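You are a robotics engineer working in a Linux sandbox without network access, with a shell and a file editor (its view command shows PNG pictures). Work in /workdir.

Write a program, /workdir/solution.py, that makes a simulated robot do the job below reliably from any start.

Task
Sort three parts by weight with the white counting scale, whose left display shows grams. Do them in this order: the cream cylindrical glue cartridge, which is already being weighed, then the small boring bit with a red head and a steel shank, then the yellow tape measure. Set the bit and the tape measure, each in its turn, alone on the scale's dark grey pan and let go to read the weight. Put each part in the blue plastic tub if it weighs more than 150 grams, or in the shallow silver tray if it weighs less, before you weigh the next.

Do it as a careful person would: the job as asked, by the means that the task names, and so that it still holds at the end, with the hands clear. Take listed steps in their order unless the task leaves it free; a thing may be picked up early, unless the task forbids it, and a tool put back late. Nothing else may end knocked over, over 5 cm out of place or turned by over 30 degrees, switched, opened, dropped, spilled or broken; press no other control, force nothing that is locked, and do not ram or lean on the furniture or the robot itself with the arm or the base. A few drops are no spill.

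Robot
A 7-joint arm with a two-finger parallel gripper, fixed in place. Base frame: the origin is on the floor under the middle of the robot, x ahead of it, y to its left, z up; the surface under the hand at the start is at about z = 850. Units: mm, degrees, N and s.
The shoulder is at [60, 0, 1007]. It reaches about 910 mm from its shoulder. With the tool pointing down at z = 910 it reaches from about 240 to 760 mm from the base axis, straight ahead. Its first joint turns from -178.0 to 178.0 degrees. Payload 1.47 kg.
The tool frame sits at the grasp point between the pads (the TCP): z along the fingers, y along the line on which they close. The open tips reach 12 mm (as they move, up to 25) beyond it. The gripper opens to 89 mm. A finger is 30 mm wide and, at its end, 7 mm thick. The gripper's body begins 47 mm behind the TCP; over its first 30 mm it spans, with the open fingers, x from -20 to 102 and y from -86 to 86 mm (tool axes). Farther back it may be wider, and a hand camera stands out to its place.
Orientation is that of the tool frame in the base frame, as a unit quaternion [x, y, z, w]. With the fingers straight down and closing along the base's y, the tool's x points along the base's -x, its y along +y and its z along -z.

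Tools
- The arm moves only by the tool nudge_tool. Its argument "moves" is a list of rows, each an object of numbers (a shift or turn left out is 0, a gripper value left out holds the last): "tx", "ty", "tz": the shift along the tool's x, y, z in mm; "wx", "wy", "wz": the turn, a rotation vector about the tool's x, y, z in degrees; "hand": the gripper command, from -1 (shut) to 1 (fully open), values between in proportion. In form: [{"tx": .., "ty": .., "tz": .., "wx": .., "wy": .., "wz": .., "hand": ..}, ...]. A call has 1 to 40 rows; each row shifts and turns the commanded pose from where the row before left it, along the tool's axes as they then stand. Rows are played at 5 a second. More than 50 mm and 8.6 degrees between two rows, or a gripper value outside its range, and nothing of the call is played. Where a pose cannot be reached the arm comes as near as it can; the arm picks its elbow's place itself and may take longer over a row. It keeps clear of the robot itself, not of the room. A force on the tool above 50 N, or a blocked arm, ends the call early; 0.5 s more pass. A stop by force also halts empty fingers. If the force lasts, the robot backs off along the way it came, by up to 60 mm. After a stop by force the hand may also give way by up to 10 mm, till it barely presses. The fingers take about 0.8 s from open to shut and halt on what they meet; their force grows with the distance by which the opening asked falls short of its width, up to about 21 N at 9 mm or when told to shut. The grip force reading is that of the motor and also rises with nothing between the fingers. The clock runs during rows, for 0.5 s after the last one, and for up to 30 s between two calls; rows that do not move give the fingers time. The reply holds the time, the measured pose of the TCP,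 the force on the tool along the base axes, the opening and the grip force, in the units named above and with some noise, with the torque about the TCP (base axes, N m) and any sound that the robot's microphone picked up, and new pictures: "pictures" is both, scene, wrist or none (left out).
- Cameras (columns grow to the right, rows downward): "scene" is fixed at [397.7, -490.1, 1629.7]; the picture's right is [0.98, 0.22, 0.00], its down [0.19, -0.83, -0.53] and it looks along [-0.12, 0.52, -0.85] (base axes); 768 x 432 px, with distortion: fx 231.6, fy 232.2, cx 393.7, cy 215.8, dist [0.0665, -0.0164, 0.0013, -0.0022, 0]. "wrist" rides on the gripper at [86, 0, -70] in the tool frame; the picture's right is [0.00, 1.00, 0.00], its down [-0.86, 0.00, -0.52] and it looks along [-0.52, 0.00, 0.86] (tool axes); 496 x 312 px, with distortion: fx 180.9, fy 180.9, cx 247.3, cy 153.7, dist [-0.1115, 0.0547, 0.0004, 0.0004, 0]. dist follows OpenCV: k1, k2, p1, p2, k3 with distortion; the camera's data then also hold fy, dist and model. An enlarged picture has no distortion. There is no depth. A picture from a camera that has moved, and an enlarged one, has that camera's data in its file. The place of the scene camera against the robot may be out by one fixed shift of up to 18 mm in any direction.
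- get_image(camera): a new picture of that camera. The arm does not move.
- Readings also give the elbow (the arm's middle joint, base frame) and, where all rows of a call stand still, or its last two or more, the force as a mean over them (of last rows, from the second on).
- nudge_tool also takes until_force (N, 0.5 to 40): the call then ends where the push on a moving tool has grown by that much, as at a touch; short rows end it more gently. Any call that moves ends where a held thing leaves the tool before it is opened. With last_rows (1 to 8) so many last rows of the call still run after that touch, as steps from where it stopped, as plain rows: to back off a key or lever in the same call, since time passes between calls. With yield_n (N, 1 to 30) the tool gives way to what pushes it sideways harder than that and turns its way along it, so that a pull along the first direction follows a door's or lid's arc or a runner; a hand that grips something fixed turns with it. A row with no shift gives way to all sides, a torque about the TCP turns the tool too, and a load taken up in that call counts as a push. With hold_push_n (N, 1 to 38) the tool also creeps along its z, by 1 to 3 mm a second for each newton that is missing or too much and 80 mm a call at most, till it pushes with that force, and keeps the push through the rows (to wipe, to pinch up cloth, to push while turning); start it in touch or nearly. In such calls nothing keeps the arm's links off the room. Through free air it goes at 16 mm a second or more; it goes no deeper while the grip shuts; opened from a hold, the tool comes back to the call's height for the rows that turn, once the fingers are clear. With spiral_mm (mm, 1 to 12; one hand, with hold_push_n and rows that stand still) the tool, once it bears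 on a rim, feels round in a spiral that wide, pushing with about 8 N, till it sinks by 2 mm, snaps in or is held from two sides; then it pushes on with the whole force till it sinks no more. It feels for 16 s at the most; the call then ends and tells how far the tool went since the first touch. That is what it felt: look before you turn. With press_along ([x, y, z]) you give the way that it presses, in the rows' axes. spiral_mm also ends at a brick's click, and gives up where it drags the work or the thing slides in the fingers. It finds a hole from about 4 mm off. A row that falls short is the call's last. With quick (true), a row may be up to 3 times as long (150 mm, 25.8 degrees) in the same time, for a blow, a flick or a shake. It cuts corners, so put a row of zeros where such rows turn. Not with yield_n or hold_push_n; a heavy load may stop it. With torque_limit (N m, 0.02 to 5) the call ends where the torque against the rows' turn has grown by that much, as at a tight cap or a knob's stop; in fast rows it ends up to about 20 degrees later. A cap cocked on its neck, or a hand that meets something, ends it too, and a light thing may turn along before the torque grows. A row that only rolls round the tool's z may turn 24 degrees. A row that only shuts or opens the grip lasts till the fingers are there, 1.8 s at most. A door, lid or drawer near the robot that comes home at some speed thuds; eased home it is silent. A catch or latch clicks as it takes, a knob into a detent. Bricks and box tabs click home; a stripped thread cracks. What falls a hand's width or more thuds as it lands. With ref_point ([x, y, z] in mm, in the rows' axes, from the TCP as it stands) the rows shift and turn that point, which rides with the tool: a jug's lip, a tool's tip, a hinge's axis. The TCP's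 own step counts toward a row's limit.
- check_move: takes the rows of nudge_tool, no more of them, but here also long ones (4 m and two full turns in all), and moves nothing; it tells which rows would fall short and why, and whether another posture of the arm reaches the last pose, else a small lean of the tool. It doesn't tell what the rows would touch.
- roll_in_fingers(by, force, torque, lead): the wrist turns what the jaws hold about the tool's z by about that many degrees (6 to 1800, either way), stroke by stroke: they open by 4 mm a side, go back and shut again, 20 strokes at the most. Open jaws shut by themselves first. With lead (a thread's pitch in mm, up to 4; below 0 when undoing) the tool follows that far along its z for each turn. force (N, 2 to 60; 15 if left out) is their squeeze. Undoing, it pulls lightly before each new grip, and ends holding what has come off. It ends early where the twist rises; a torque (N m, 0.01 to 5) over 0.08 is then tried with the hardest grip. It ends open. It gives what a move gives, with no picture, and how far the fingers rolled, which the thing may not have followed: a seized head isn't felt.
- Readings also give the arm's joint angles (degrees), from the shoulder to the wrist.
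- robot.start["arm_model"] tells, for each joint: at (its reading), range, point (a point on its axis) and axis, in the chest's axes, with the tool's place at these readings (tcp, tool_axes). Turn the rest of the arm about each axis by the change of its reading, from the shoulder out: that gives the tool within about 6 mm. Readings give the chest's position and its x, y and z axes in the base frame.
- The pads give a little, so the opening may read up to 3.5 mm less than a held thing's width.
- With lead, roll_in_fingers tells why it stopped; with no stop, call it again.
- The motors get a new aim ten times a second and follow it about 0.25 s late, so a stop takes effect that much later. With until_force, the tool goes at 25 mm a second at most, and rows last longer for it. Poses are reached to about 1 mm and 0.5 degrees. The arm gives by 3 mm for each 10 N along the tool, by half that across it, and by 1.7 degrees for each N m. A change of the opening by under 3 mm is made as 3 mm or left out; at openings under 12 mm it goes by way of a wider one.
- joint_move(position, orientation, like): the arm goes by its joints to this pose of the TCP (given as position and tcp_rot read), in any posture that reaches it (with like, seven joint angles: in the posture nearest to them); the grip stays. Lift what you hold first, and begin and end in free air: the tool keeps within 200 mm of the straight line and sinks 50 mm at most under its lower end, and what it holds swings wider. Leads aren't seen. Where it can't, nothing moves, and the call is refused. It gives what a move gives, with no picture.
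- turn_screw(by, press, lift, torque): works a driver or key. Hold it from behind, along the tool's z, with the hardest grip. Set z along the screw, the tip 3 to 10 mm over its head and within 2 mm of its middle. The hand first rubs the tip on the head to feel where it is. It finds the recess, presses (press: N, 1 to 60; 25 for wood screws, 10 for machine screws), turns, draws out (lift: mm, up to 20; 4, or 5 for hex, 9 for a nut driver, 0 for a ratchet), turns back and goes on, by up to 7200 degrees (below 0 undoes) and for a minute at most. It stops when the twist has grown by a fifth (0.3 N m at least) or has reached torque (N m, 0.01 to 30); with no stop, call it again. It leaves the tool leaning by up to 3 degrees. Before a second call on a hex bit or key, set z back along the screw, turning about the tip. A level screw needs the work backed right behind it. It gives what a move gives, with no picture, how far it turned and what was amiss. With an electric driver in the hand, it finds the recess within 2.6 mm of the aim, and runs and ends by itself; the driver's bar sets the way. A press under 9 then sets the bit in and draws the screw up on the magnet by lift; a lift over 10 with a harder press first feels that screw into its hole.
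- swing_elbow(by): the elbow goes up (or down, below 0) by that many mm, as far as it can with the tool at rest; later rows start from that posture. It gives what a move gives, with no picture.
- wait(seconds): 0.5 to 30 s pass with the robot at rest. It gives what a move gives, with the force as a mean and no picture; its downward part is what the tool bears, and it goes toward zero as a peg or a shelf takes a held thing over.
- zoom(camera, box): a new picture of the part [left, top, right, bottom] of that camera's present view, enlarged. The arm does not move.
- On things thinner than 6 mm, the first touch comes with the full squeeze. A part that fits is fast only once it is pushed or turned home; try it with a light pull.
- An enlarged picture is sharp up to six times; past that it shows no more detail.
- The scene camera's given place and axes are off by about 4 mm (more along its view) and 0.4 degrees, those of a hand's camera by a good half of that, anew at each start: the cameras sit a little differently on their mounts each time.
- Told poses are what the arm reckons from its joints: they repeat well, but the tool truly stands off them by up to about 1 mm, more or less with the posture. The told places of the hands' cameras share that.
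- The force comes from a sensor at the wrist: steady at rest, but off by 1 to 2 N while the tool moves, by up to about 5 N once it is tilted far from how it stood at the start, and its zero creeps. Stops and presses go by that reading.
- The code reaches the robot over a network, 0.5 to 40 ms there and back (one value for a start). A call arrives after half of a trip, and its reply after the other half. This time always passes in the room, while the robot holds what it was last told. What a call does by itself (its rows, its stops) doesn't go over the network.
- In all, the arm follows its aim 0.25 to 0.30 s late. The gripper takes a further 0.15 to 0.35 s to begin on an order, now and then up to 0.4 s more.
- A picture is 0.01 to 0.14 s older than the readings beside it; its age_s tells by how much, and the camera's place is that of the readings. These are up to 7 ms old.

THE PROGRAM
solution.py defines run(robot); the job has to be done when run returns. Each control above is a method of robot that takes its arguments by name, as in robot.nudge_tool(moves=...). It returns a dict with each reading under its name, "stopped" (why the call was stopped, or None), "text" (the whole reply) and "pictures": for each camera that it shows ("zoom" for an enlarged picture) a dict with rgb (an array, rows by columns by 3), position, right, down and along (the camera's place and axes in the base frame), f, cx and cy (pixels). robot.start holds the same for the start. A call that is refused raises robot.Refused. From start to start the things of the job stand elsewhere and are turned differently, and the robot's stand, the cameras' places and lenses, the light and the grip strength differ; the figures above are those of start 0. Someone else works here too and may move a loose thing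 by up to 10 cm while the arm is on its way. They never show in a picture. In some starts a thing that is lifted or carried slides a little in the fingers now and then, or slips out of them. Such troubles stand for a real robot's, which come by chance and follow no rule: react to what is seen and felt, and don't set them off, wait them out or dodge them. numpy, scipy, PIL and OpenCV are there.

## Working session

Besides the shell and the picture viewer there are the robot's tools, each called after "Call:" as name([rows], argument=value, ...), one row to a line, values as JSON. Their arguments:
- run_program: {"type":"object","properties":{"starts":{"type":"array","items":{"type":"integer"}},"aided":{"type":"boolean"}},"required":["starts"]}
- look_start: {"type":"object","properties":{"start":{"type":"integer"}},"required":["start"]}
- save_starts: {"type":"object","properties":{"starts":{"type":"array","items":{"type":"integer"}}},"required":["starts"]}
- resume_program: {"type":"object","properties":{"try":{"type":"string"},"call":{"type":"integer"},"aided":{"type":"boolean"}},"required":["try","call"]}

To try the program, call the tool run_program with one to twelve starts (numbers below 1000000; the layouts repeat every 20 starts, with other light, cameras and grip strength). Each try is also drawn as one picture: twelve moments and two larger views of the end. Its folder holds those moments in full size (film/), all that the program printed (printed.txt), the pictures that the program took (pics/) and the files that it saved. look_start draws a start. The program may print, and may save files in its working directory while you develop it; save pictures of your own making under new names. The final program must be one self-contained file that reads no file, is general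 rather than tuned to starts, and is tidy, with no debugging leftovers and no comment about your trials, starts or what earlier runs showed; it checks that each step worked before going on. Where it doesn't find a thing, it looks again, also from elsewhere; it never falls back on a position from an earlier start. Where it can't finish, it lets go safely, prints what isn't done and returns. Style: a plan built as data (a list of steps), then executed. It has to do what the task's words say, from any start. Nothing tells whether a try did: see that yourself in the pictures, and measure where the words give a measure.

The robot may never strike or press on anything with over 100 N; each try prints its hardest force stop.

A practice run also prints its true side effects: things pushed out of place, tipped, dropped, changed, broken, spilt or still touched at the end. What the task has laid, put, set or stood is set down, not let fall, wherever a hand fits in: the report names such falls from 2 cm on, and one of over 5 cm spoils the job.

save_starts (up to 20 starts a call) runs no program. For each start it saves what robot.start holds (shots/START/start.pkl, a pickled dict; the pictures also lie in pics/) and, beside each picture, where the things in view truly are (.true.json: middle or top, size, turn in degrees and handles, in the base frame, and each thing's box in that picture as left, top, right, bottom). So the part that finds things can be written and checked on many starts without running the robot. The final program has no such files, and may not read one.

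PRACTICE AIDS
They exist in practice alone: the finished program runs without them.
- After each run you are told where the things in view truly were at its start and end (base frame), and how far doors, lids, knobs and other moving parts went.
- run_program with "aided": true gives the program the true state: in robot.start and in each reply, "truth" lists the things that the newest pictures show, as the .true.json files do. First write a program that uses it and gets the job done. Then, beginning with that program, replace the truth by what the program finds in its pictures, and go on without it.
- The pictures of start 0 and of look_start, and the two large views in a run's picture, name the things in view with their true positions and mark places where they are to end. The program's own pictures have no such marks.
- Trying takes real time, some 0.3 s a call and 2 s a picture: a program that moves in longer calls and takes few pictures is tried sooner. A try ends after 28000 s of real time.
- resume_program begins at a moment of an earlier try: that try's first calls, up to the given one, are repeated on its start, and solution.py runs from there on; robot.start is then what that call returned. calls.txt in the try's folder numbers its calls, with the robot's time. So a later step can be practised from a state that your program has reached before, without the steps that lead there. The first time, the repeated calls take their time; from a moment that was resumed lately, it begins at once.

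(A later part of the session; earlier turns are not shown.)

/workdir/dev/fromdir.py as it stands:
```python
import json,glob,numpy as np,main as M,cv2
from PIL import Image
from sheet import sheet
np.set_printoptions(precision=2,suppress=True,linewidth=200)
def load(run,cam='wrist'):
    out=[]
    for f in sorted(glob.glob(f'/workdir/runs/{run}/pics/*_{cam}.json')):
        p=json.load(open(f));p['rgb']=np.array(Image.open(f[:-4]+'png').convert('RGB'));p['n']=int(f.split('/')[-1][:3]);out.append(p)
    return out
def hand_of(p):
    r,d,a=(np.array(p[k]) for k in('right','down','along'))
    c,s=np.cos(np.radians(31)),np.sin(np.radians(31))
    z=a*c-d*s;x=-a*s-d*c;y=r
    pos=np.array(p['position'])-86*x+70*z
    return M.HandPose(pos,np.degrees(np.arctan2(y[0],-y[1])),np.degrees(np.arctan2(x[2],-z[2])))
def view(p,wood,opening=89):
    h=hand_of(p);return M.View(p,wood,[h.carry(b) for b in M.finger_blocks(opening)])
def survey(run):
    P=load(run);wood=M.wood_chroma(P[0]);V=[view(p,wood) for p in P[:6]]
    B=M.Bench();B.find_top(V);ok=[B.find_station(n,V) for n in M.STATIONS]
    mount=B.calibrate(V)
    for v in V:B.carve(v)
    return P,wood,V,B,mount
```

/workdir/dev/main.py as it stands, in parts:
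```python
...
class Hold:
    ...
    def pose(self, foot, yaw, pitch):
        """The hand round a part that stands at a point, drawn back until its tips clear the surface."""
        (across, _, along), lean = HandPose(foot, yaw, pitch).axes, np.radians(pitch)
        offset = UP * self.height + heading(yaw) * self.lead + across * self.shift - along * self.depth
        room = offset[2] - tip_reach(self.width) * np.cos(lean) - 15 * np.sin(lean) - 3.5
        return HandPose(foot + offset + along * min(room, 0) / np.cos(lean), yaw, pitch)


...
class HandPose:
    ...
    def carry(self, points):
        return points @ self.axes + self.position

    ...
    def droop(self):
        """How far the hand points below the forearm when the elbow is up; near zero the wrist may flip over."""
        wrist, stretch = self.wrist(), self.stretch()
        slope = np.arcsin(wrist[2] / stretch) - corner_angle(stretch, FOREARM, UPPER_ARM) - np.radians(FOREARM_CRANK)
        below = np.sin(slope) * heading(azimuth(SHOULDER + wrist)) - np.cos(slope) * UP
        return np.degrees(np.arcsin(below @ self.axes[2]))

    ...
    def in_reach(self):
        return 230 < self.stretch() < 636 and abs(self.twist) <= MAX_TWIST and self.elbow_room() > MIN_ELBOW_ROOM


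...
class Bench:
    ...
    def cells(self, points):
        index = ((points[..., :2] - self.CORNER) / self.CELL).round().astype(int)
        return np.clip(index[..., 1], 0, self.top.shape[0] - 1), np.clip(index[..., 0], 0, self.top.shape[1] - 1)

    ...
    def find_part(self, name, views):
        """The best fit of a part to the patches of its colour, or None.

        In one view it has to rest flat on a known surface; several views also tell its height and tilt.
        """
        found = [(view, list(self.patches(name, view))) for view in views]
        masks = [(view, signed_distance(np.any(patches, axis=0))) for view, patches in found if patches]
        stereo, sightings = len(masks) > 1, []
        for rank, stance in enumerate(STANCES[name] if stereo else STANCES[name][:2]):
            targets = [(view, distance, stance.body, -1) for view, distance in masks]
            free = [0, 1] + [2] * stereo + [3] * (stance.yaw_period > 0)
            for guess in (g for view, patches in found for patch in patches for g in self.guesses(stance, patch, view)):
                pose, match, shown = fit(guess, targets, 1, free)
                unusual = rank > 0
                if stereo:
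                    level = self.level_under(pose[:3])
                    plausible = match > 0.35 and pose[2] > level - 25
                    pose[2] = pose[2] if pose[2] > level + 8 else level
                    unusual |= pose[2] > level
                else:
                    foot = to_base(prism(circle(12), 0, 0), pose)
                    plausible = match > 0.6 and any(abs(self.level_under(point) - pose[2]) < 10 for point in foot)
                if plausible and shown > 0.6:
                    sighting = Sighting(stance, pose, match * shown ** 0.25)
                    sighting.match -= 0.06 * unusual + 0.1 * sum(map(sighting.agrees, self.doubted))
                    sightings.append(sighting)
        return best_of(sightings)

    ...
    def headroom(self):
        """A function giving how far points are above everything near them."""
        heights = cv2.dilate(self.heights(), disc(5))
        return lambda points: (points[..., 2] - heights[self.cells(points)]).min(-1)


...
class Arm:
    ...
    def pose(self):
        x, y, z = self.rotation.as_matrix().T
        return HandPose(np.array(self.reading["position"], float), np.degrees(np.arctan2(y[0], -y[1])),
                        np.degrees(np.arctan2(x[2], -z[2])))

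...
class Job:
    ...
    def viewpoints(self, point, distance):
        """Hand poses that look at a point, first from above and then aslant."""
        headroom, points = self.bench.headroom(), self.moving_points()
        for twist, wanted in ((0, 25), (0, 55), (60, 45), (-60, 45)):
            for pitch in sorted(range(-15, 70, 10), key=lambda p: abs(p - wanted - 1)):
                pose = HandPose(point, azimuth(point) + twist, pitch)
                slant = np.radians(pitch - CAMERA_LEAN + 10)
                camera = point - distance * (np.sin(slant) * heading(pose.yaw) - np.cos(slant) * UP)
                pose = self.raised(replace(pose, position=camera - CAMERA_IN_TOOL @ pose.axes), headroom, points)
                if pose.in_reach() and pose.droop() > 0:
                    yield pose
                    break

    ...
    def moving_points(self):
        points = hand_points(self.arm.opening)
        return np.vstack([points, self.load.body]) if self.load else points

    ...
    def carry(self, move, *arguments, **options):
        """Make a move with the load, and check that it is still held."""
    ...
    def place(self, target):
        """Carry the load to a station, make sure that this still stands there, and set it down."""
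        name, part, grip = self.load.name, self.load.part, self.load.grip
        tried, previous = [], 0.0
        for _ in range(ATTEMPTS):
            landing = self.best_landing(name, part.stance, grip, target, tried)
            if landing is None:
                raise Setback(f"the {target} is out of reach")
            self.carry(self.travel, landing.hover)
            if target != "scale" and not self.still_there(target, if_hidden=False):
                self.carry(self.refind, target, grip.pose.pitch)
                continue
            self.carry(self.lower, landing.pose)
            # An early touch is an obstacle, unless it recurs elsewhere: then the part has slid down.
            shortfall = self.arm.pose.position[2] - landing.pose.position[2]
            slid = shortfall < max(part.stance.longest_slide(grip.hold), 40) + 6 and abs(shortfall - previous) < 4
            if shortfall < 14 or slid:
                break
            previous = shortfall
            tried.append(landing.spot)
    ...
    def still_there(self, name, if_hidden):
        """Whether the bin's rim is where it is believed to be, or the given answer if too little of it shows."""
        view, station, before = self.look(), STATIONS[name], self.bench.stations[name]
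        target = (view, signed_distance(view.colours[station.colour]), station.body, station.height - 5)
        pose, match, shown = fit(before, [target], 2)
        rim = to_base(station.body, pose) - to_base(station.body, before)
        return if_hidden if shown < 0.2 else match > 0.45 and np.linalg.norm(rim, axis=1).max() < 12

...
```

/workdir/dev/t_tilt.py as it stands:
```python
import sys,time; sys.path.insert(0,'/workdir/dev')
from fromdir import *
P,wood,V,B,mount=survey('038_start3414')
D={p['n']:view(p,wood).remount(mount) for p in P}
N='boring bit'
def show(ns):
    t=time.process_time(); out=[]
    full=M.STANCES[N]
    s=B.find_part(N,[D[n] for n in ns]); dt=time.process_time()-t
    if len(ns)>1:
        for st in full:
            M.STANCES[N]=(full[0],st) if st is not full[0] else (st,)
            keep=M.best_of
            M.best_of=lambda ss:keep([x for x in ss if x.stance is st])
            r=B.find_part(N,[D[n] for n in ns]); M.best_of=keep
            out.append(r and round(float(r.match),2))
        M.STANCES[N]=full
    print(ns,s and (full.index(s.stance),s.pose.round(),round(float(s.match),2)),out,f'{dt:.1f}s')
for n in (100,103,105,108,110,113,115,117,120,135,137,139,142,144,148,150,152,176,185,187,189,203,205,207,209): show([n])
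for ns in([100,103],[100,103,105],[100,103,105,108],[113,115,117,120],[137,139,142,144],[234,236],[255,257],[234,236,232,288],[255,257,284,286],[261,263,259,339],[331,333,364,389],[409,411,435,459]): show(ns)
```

View /tmp/a.png

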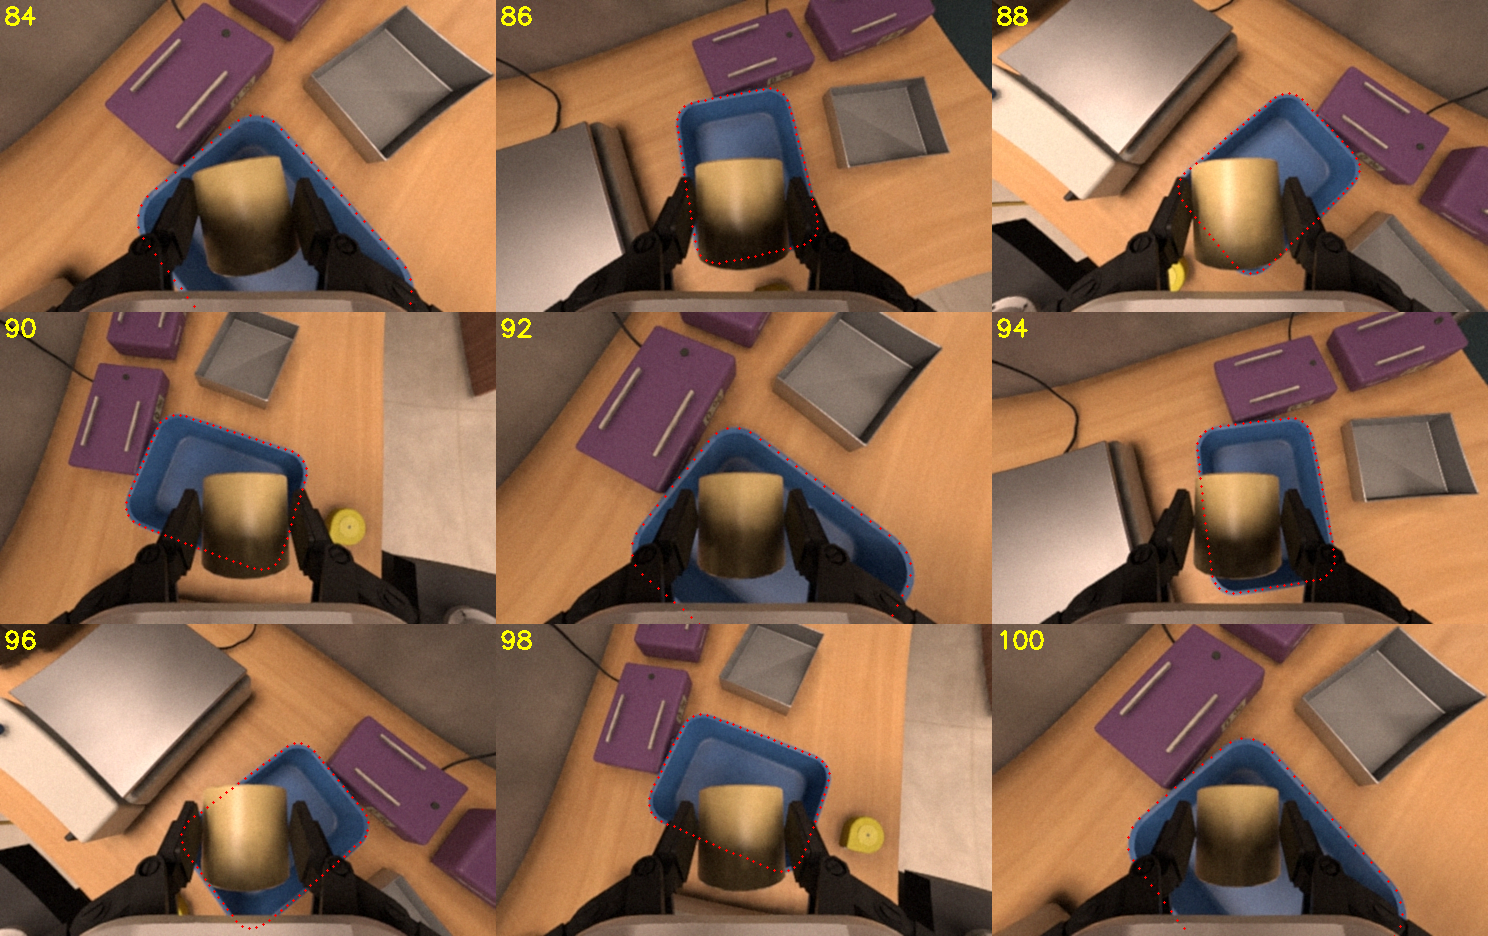

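```bash
cd /workdir/dev; cp main.py main_v9b.py; python - <<'EOF'
s=open('main.py').read()
def rep(a,b,n=1):
    global s
    assert s.count(a)==n,(a,s.count(a))
    s=s.replace(a,b)
rep('''                    plausible = match > 0.35 and pose[2] > level - 25
''','''                    plausible = match > 0.35 and -25 < pose[2] - level < 100 and self.search_area[self.cells(pose)]
''')
rep('''        headroom, points = self.bench.headroom(), self.moving_points()
        for twist, wanted in''','''        headroom, points, taken = self.bench.headroom(), self.moving_points(), []
        for twist, wanted in''')
rep('''                if pose.in_reach() and pose.droop() > 0:
                    yield pose
''','''                if pose.in_reach() and pose.droop() > 0 and not any(map(pose.resembles, taken)):
                    taken.append(pose)
                    yield pose
''')
rep('''        tried, previous = [], 0.0
''','''        tried, previous, looked_again = [], 0.0, False
''')
rep('''            if target != "scale" and not self.still_there(target, if_hidden=False):
                self.carry(self.refind, target, grip.pose.pitch)
''','''            if target != "scale" and not self.still_there(target, if_hidden=looked_again):
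                self.carry(self.refind, target, grip.pose.pitch)
                looked_again = True
''')
open('main.py','w').write(s)
EOF
diff main_v8.py main.py; awk 'length>120 && !/^[.#+ ]+$/ {print NR}' main.py; python t_tilt.py | tail -12; cp main.py main_v9.py; cp main.py ../solution.py
```

```text
118a119
>     lead: float = 0       # of the contact from the part's foot, along the hand's heading
134c135
<         offset = UP * self.height + across * self.shift - along * self.depth
---
>         offset = UP * self.height + heading(yaw) * self.lead + across * self.shift - along * self.depth
168a170,183
> def tilted_bit(tilt):
>     """The boring bit with its shank tilted toward its y; it is taken across the head, else by a raised shank."""
>     turn = Rotation.from_euler("x", -tilt, degrees=True)
>     head, (_, out, up) = turn.apply(prism(circle(17.5), -5, 5)), turn.apply(UP)
>     middle = -head[:, 2].min()
>     holds = [Hold(middle, 35, around(FLANKS, 12)), Hold(middle + 2, 35, around(FLANKS, 12), 8, depth=18)]
>     if up > 0:
>         holds += [Hold(middle + along * up, 10, (side,), 10 + depth / 3, depth, lead=sign * along * out)
>                   for side, sign in zip(FLANKS, (1, -1)) for along, depth in ((42, 0), (46, 10), (50, 18))]
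>     else:
>         holds += [Hold(30, 10, around(ENDS, 24), 10, depth=18)]
>     return Stance(head + UP * middle, 57 * out, middle + max(57 * up, middle), 360, tuple(holds))
> 
> 
173c188
< # Each part upright, and fallen on its side.
---
> # Each part upright, then fallen on its side, then propped up on something.
181,182c196
<         Stance(on_side(circle(17.5), 12), 50, 35, 180, (Hold(17, 35, around(FLANKS, 12)),
<                                                         Hold(30, 10, around(ENDS, 24), 10, depth=18)))),
---
>         *map(tilted_bit, (106, 65, 45, 25))),
380,384c394,402
< def wood_chroma(rgb):
<     """The bench's colour in this picture, as the reference for the camera's colour cast."""
<     a, b, bright = chroma(rgb)
<     orange = (a > 0.1) & (a < 0.42) & (b < -0.18) & (b > -0.65) & (bright > 70) & (bright < 250)
<     if orange.sum() < 500:
---
> def wood_chroma(picture):
>     """The bench's colour in a picture, as the reference for the camera's colour cast."""
>     camera = Camera(picture)
>     ahead = np.array([(x, y, BENCH_Z) for x in range(350, 850, 6) for y in range(-700, 700, 6)])
>     pixels = camera.project(ahead).round().astype(int)
>     columns, rows = pixels[((pixels >= 0) & (pixels < camera.shape[::-1])).all(1)].T
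>     a, b, bright = (channel[rows, columns] for channel in chroma(camera.rgb))
>     orange = (a > 0) & (a < 0.6) & (b < -0.1) & (b > -0.8) & (bright > 70) & (bright < 250)
>     if orange.sum() < 300:
386,388c404,409
<     centre = np.median(a[orange]), np.median(b[orange])
<     for _ in range(4):
<         near = orange & (abs(a - centre[0]) < 0.05) & (abs(b - centre[1]) < 0.08)
---
>     # In warm light grey things look orange too, but the wood more so.
>     a, b = a[orange], b[orange]
>     near = a - b >= np.percentile(a - b, 75)
>     centre = np.median(a[near]), np.median(b[near])
>     for _ in range(6):
>         near = (abs(a - centre[0]) < 0.05) & (abs(b - centre[1]) < 0.08)
648a670
>         self.doubted = []     # sightings that a grip did not bear out
778c800
<         In one view it has to rest on a known surface; several views also tell its height.
---
>         In one view it has to rest flat on a known surface; several views also tell its height and tilt.
783c805
<         for rank, stance in enumerate(STANCES[name]):
---
>         for rank, stance in enumerate(STANCES[name] if stereo else STANCES[name][:2]):
787a810
>                 unusual = rank > 0
790c813
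<                     plausible = match > 0.35 and pose[2] > level - 25
---
>                     plausible = match > 0.35 and -25 < pose[2] - level < 100 and self.search_area[self.cells(pose)]
791a815
>                     unusual |= pose[2] > level
796c820,822
<                     sightings.append(Sighting(stance, pose, match * shown ** 0.25 - 0.06 * rank))
---
>                     sighting = Sighting(stance, pose, match * shown ** 0.25)
>                     sighting.match -= 0.06 * unusual + 0.1 * sum(map(sighting.agrees, self.doubted))
>                     sightings.append(sighting)
1008c1034
<         self.wood = {camera: wood_chroma(pictures[camera]["rgb"]) for camera in ("wrist", "scene")}
---
>         self.wood = {camera: wood_chroma(pictures[camera]) for camera in ("wrist", "scene")}
1154c1180
<         headroom, points = self.bench.headroom(), self.moving_points()
---
>         headroom, points, taken = self.bench.headroom(), self.moving_points(), []
1161c1187,1188
<                 if pose.in_reach() and pose.droop() > 0:
---
>                 if pose.in_reach() and pose.droop() > 0 and not any(map(pose.resembles, taken)):
>                     taken.append(pose)
1406a1434
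>         self.bench.doubted.append(part)
1416a1445
>         self.bench.doubted.clear()
1451c1480
<         tried, previous = [], 0.0
---
>         tried, previous, looked_again = [], 0.0, False
1457c1486
<             if target != "scale" and not self.still_there(target, if_hidden=False):
---
>             if target != "scale" and not self.still_there(target, if_hidden=looked_again):
1458a1488
>                 looked_again = True
[100, 103] (1, array([467., 478., 850.,  28.]), 0.89) [0.46, 0.89, 0.88, 0.54, 0.4] 0.9s
[100, 103, 105] (1, array([468., 478., 850.,  28.]), 0.88) [0.55, 0.88, 0.88, 0.56, 0.53] 2.0s
[100, 103, 105, 108] (2, array([468., 478., 850., 205.]), 0.84) [0.49, 0.81, 0.84, 0.53, 0.47] 2.3s
[113, 115, 117, 120] (2, array([468., 478., 850., 205.]), 0.86) [0.52, 0.83, 0.86, 0.55, 0.49] 2.3s
[137, 139, 142, 144] (1, array([477., 471., 850.,  36.]), 0.84) [0.51, 0.84, 0.82, 0.54, 0.48] 2.2s
[234, 236] (3, array([678., -55., 901.,  -4.]), 0.86) [0.8, 0.6, 0.74, 0.86, 0.81] 1.0s
[255, 257] (3, array([678., -55., 901.,  -8.]), 0.89) [0.81, 0.59, 0.72, 0.89, 0.82] 1.1s
[234, 236, 232, 288] (3, array([679., -55., 902.,  -3.]), 0.73) [0.67, 0.56, 0.66, 0.73, 0.68] 3.8s
[255, 257, 284, 286] (3, array([678., -55., 901., 347.]), 0.69) [0.58, 0.53, 0.57, 0.69, 0.68] 5.2s
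[261, 263, 259, 339] (3, array([678., -55., 903., 356.]), 0.79) [0.72, 0.52, 0.64, 0.79, 0.74] 3.6s
[331, 333, 364, 389] (3, array([678., -55., 905., 359.]), 0.73) [0.61, 0.57, 0.64, 0.73, 0.64] 3.7s
[409, 411, 435, 459] (3, array([677., -56., 905.,  -2.]), 0.71) [0.62, 0.68, 0.66, 0.71, 0.7] 3.3s
```

```bash
cd /workdir; cmp solution.py dev/main.py && echo same; wc -l solution.py; ls
```

```text
same
1550 solution.py
dev
pics
runs
shots
solution.py
start0
```

```bash
cd /workdir; sed -n 1,420p solution.py
```

```text
"""Weigh three parts on the counting scale and sort them into the tub or the tray.

Things are found by colour and located by fitting their known shapes to the
outlines in the pictures.  A height map of the bench guides the hand.  Units are
mm, degrees, N and g.  A thing's pose is (x, y, height it rests on, yaw).
"""
from dataclasses import dataclass, replace
from itertools import cycle, product

import cv2
import numpy as np
from scipy.ndimage import map_coordinates
from scipy.optimize import least_squares
from scipy.spatial.transform import Rotation

PLAN = [
    ("survey", None),
    ("weigh", "glue cartridge"),
    ("sort", "glue cartridge"),
    ("weigh", "boring bit"),
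    ("sort", "boring bit"),
    ("weigh", "tape measure"),
    ("sort", "tape measure"),
    ("confirm", None),
]
LIMIT_GRAMS = 150
ATTEMPTS = 12
TIGHT = 10            # a grip that costs more than this calls for a look round
SURE = 0.8            # an outline that matches this well leaves no doubt

BENCH_Z = 850.0
SHOULDER = np.array([60.0, 0.0, 1007.0])
REACH = 900.0
UPPER_ARM, FOREARM, FOREARM_CRANK = 298.0, 351.0, 12.7
WRIST_LENGTH, WRIST_OFFSET = 247.0, 76.0
MAST = np.array([-110.0, 172.0])  # the post on the robot's stand, behind the arm
MIN_ELBOW_ROOM = 120.0
CAMERA_IN_TOOL = np.array([86.0, 0.0, -70.0])
CAMERA_LEAN = 31.0
MOUNT_PLAY = np.array([2.5, 2.5, 3.5, 0.25, 0.25, 0.25])
FULL_OPENING = 89.0
RELEASE = 18.0
MAX_TWIST = 138.0
MIN_DROOP = 12.0
FREE_Z = BENCH_Z + 340
PITCHES = (0, 10, 20, 30, 40, 50)
UP = np.array([0.0, 0.0, 1.0])
# The gripper's body, its plug and the camera, as (x0, x1, half width, z0, z1) in tool axes.
HAND_BOXES = ((-22, 27, 50, -70, -46), (-27, 32, 52, -130, -70), (-58, -27, 22, -130, -81), (27, 107, 20, -100, -64))


class Setback(Exception):
    """A move did not work out; look again and retry."""


class GiveUp(Exception):
    """The step cannot be finished."""


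# ------------------------------------------------------------------ shapes

def heading(angle):
    return np.array([np.cos(np.radians(angle)), np.sin(np.radians(angle)), 0.0])


def wrap(angle):
    return (angle + 180.0) % 360.0 - 180.0


def azimuth(point):
    return np.degrees(np.arctan2(point[1] - SHOULDER[1], point[0] - SHOULDER[0]))


def corner_angle(a, b, opposite):
    """The angle between two sides of a triangle, in radians."""
    return np.arccos(np.clip((a * a + b * b - opposite * opposite) / (2 * a * b), -1, 1))


def frame(yaw):
    return np.array([heading(yaw), heading(yaw + 90), UP])


def to_base(points, pose):
    return np.asarray(points, float) @ frame(pose[3]) + pose[:3]


def to_local(points, pose):
    return (np.asarray(points, float) - pose[:3]) @ frame(pose[3]).T


def circle(radius, x=0.0, y=0.0):
    return np.array([heading(a)[:2] * radius + (x, y) for a in range(0, 360, 15)])


def rectangle(x0, x1, y0, y1, corner=0.0):
    points = [(x0 + corner, y0 + corner), (x1 - corner, y0 + corner),
              (x1 - corner, y1 - corner), (x0 + corner, y1 - corner)]
    return np.vstack([circle(corner, *p) for p in points]) if corner else np.array(points, float)


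def prism(outline, z0, z1):
    return np.array([(x, y, z) for z in (z0, z1) for x, y in outline])


def on_side(outline, thickness):
    """A prism lying with its axis along y."""
    return np.array([(x, y, z - outline[:, 1].min())
                     for y in (-thickness / 2, thickness / 2) for x, z in outline])


@dataclass(frozen=True)
class Hold:
    """One way to take a part between the pads."""
    height: float         # of the contact over the surface
    width: float
    headings: tuple = ()  # usable hand yaws relative to the part's; empty for any
    penalty: float = 0
    depth: float = 0      # of the contact beyond the TCP
    lead: float = 0       # of the contact from the part's foot, along the hand's heading
    shift: float = 0      # of the pads, sideways
    spare: float = 28     # the fingers open this much wider than the part

    @property
    def opening(self):
        return min(self.width + self.spare, FULL_OPENING)

    def variants(self):
        """This hold, and less comfortable forms of it for tight spots."""
        return [replace(self, shift=shift, spare=self.spare - less, penalty=self.penalty + abs(shift) + less / 2)
                for shift, less in product((0, -7, 7), (0, 14))]

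    def pose(self, foot, yaw, pitch):
        """The hand round a part that stands at a point, drawn back until its tips clear the surface."""
        (across, _, along), lean = HandPose(foot, yaw, pitch).axes, np.radians(pitch)
        offset = UP * self.height + heading(yaw) * self.lead + across * self.shift - along * self.depth
        room = offset[2] - tip_reach(self.width) * np.cos(lean) - 15 * np.sin(lean) - 3.5
        return HandPose(foot + offset + along * min(room, 0) / np.cos(lean), yaw, pitch)


@dataclass(frozen=True, eq=False)
class Stance:
    """One way in which a part can rest, and how to grip it then."""
    body: np.ndarray      # corners of the coloured body
    radius: float         # room that the whole part takes
    height: float
    yaw_period: int       # turn after which it looks the same; 0 if round
    holds: tuple

    @property
    def bounds(self):
        return np.vstack([self.body, prism(circle(min(self.radius, 31)), 0, self.height)])

    def solid(self, z0, z1):
        """Points throughout the room that the part takes between two heights."""
        return np.vstack([prism(circle(self.radius * share), z0, z1) for share in (0.1, 0.55, 1)])

    def longest_slide(self, hold):
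        """How far the part can slide down in the fingers and still be held."""
        return self.height - hold.height - hold.depth + tip_reach(hold.width)

    def hanging(self, hold):
        """The room that the part needs when it is carried, with a slide allowed for."""
        return self.solid(min(15 - self.longest_slide(hold), -15), self.height)


def around(sides, most):
    return tuple(side + off for side in sides for off in range(-most, most + 1, 12))


def tilted_bit(tilt):
    """The boring bit with its shank tilted toward its y; it is taken across the head, else by a raised shank."""
    turn = Rotation.from_euler("x", -tilt, degrees=True)
    head, (_, out, up) = turn.apply(prism(circle(17.5), -5, 5)), turn.apply(UP)
    middle = -head[:, 2].min()
    holds = [Hold(middle, 35, around(FLANKS, 12)), Hold(middle + 2, 35, around(FLANKS, 12), 8, depth=18)]
    if up > 0:
        holds += [Hold(middle + along * up, 10, (side,), 10 + depth / 3, depth, lead=sign * along * out)
                  for side, sign in zip(FLANKS, (1, -1)) for along, depth in ((42, 0), (46, 10), (50, 18))]
    else:
        holds += [Hold(30, 10, around(ENDS, 24), 10, depth=18)]
    return Stance(head + UP * middle, 57 * out, middle + max(57 * up, middle), 360, tuple(holds))


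TAPE_OUTLINE = np.vstack([circle(31.5), [(32.5, -32.5)]])
ENDS, FLANKS = (0, 180), (90, 270)
OFF_TAPE_CORNER = tuple(side + off for side in FLANKS for off in range(0, 91, 15))
PART_COLOURS = {"glue cartridge": "cream", "boring bit": "red", "tape measure": "yellow"}
# Each part upright, then fallen on its side, then propped up on something.
STANCES = {
    "glue cartridge": (
        Stance(prism(circle(31), 0, 60), 31, 60, 0, (Hold(38, 62), Hold(48, 62, penalty=3))),
        Stance(on_side(circle(31), 60), 43, 62, 180, (Hold(34, 61, around(ENDS + FLANKS, 24)),
                                                      Hold(34, 61, around(ENDS + FLANKS, 24), 5, depth=10)))),
    "boring bit": (
        Stance(prism(circle(17.5), 0, 10), 18, 62, 0, (Hold(46, 10), Hold(60, 10, penalty=4))),
        *map(tilted_bit, (106, 65, 45, 25))),
    "tape measure": (
        Stance(prism(TAPE_OUTLINE, 1, 32), 44, 34, 360, (Hold(18, 65, OFF_TAPE_CORNER),
                                                         Hold(18, 65, around(ENDS + FLANKS, 12), 5),
                                                         Hold(22, 65, around(ENDS + FLANKS, 24), 22, depth=12))),
        Stance(on_side(TAPE_OUTLINE, 32), 40, 64, 360, (Hold(42, 33, around(ENDS, 24)),
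                                                        Hold(34, 65, around(FLANKS, 24), 4, depth=6)))),
}


@dataclass(frozen=True, eq=False)
class Station:
    """A box-like thing that parts are set on or in."""
    colour: str
    body: np.ndarray
    size: tuple
    height: float
    floor: tuple          # (x0, x1, y0, y1) of the surface that takes parts
    floor_height: float
    flare: float          # how far the walls lean out
    best_spots: tuple


STATIONS = {
    "scale": Station("grey", np.vstack([prism(rectangle(-200, -115, -138, 138), 8, 86),
                                        prism(rectangle(-110, 190, -135, 135), 8, 86)]),
                     (392, 276), 86, (-110, 190, -135, 135), 86, 0, ((0, 0),)),
    "tub": Station("blue", np.vstack([prism(rectangle(-132, 132, -97, 97, 33), 66, 70),
                                      prism(rectangle(-116, 116, -81, 81, 25), 0, 1)]),
                   (264, 194), 70, (-110, 110, -76, 76), 4, 12, ((-50, 0), (50, 0))),
    "tray": Station("grey", prism(rectangle(-100, 100, -80, 80), 0, 40),
                    (200, 160), 40, (-94, 94, -74, 74), 3, 0, ((-30, 0), (0, 0), (30, 0))),
}
BINS = ("tub", "tray")
# Features of the scale in its own frame; its front faces -x.
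TARE_BUTTON = prism(circle(12.5, -160, 90), 88, 100)
DIAL = prism(rectangle(-230, -198, -122, -78), 25, 66)
GRAMS_WINDOW = np.array([(-200, 127, 65.5), (-200, 41, 65.5), (-200, 41, 35.5), (-200, 127, 35.5)])
DISPLAYS = prism(rectangle(-203, -197, -58, 131), 31, 70)
HOUSING_END = -115.0


@dataclass
class Sighting:
    stance: Stance
    pose: np.ndarray
    match: float

    @property
    def middle(self):
        return self.pose[:3] + UP * self.stance.height / 2

    def width_along(self, direction):
        return np.ptp(to_base(self.stance.body, self.pose) @ direction)

    def agrees(self, other):
        period = min(self.stance.yaw_period, 180)
        turn = period and abs((self.pose[3] - other.pose[3] + period / 2) % period - period / 2)
        return self.stance is other.stance and np.linalg.norm(self.middle - other.middle) < 5 and turn < 15


def best_of(sightings):
    return max(filter(None, sightings), key=lambda sighting: sighting.match, default=None)


@dataclass
class Visit:
    """How the hand comes to a spot, to take a part or to leave one."""
    cost: float
    hold: Hold
    spot: np.ndarray
    pose: "HandPose"
    hover: "HandPose"


@dataclass
class Load:
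    """A part in the fingers."""
    name: str
    part: Sighting        # as it stood before
    grip: Visit
    width: float

    @property
    def body(self):
        """Corners of the room that it needs, in tool axes."""
        corners = self.grip.spot + self.part.stance.hanging(self.grip.hold)
        return (corners - self.grip.pose.position) @ self.grip.pose.axes.T


# -------------------------------------------------------------------- hand

@dataclass(frozen=True, eq=False)
class HandPose:
    """TCP position, heading of the camera side, and lean of the fingers toward it."""
    position: np.ndarray
    yaw: float
    pitch: float

    @property
    def axes(self):
        out, lean = heading(self.yaw), np.radians(self.pitch)
        return np.array([out * np.cos(lean) + UP * np.sin(lean), heading(self.yaw - 90),
                         out * np.sin(lean) - UP * np.cos(lean)])

    @property
    def twist(self):
        return wrap(self.yaw - azimuth(self.position))

    def at_height(self, z):
        return replace(self, position=np.array([*self.position[:2], z]))

    def further_out(self, distance):
        return replace(self, position=self.position + distance * heading(azimuth(self.position)))

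    def carry(self, points):
        return points @ self.axes + self.position

    def resembles(self, other):
        return (np.linalg.norm((self.position - other.position)[:2]) < 15
                and abs(wrap(self.yaw - other.yaw)) < 25 and abs(self.pitch - other.pitch) < 15)

    def wrist(self):
        """The wrist joint, as seen from the shoulder."""
        axis = self.axes[2]
        flange = self.position - WRIST_LENGTH * axis - SHOULDER
        outward = flange - (flange @ axis) * axis
        return flange - WRIST_OFFSET * outward / max(np.linalg.norm(outward), 1)

    def stretch(self):
        return np.linalg.norm(self.wrist())

    def droop(self):
        """How far the hand points below the forearm when the elbow is up; near zero the wrist may flip over."""
        wrist, stretch = self.wrist(), self.stretch()
        slope = np.arcsin(wrist[2] / stretch) - corner_angle(stretch, FOREARM, UPPER_ARM) - np.radians(FOREARM_CRANK)
        below = np.sin(slope) * heading(azimuth(SHOULDER + wrist)) - np.cos(slope) * UP
        return np.degrees(np.arcsin(below @ self.axes[2]))

    def elbow_room(self):
        """How far the elbow stays from the mast when it is up."""
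        wrist, stretch = self.wrist(), self.stretch()
        rise = np.arcsin(wrist[2] / stretch) + corner_angle(stretch, UPPER_ARM, FOREARM)
        elbow = SHOULDER + UPPER_ARM * np.cos(rise) * heading(azimuth(SHOULDER + wrist))
        return np.linalg.norm(elbow[:2] - MAST)

    def in_reach(self):
        return 230 < self.stretch() < 636 and abs(self.twist) <= MAX_TWIST and self.elbow_room() > MIN_ELBOW_ROOM


def lookout(angle):
    """A pose high over the bench with a wide view of it."""
    return HandPose(np.array([*SHOULDER[:2], FREE_Z]) + 465 * heading(angle), angle, 35)


def tip_reach(opening):
    """How far the finger tips stand out beyond the TCP."""
    return 25 - 13 * (max(opening - 10, 0) / 79) ** 2


def finger_blocks(opening):
    """Corners of the convex pieces of both fingers, in tool axes."""
    half, tip, spread = opening / 2, tip_reach(opening), opening / FULL_OPENING
    knuckle_y, knuckle_z = 60 + 26 * spread, -44 - 16 * spread
    finger = [(half, tip), (half + 8, tip), (half + 15, tip - 12), (half + 15, tip - 46), (half, tip - 46)]
    link = [(half + 15, tip - 39), (knuckle_y - 4, knuckle_z + 8), (knuckle_y, knuckle_z - 6),
            (50, -85), (half / 2, -47)]
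    return [np.array([(x, side * y, z) for x in (-width, width) for y, z in profile])
            for side in (-1, 1) for profile, width in ((finger, 15), (link, 13))]


def hand_points(opening):
    """Points on the hand and the wrist, in tool axes."""
    points = [prism(circle(radius), z, z) for radius, z in ((45, -140), (50, -180), (90, -200), (125, -220))]
    for block in finger_blocks(opening):
        for face in np.split(block, 2):
            edge = np.vstack([np.linspace(a, b, 4, endpoint=False) for a, b in zip(face, np.roll(face, -1, 0))])
            points += [edge, edge * (0, 1, 1)]
    for x0, x1, y, z0, z1 in HAND_BOXES:
        xs, ys, zs = (np.linspace(a, b, 2 + (b - a) // 14) for a, b in ((x0, x1), (-y, y), (z0, z1)))
        points.append([(u, v, w) for u in xs for v in ys for w in zs if w == z1 or u == x0 or u == x1 and abs(v) == y])
    return np.unique(np.vstack(points).round(1), axis=0)


def closing_points(hold):
    """Points on the open hand and in the room that its pads sweep as they close."""
    ys = np.linspace(-hold.opening / 2, hold.opening / 2, 15)
    return np.vstack([hand_points(hold.opening), [(x, y, tip_reach(hold.width)) for x in (-15, 0, 15) for y in ys]])


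# ------------------------------------------------------------------ vision

def chroma(rgb):
    """Log red/green and log blue/green, which shading leaves alone, and the brightness."""
    smooth = cv2.GaussianBlur(rgb.astype(np.float32), (0, 0), 0.8) + 3
    return np.log(smooth[..., 0] / smooth[..., 1]), np.log(smooth[..., 2] / smooth[..., 1]), smooth.max(2)


def wood_chroma(picture):
    """The bench's colour in a picture, as the reference for the camera's colour cast."""
    camera = Camera(picture)
    ahead = np.array([(x, y, BENCH_Z) for x in range(350, 850, 6) for y in range(-700, 700, 6)])
    pixels = camera.project(ahead).round().astype(int)
    columns, rows = pixels[((pixels >= 0) & (pixels < camera.shape[::-1])).all(1)].T
    a, b, bright = (channel[rows, columns] for channel in chroma(camera.rgb))
    orange = (a > 0) & (a < 0.6) & (b < -0.1) & (b > -0.8) & (bright > 70) & (bright < 250)
    if orange.sum() < 300:
        raise GiveUp("the bench is not in view")
    # In warm light grey things look orange too, but the wood more so.
    a, b = a[orange], b[orange]
    near = a - b >= np.percentile(a - b, 75)
    centre = np.median(a[near]), np.median(b[near])
    for _ in range(6):
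        near = (abs(a - centre[0]) < 0.05) & (abs(b - centre[1]) < 0.08)
        centre = a[near].mean(), b[near].mean()
    return centre


def disc(radius):
    return cv2.getStructuringElement(cv2.MORPH_ELLIPSE, (2 * radius + 1,) * 2)


def signed_distance(mask):
    """Distance to the mask's edge in cells, negative inside."""
    mask = mask.astype(np.uint8)
```

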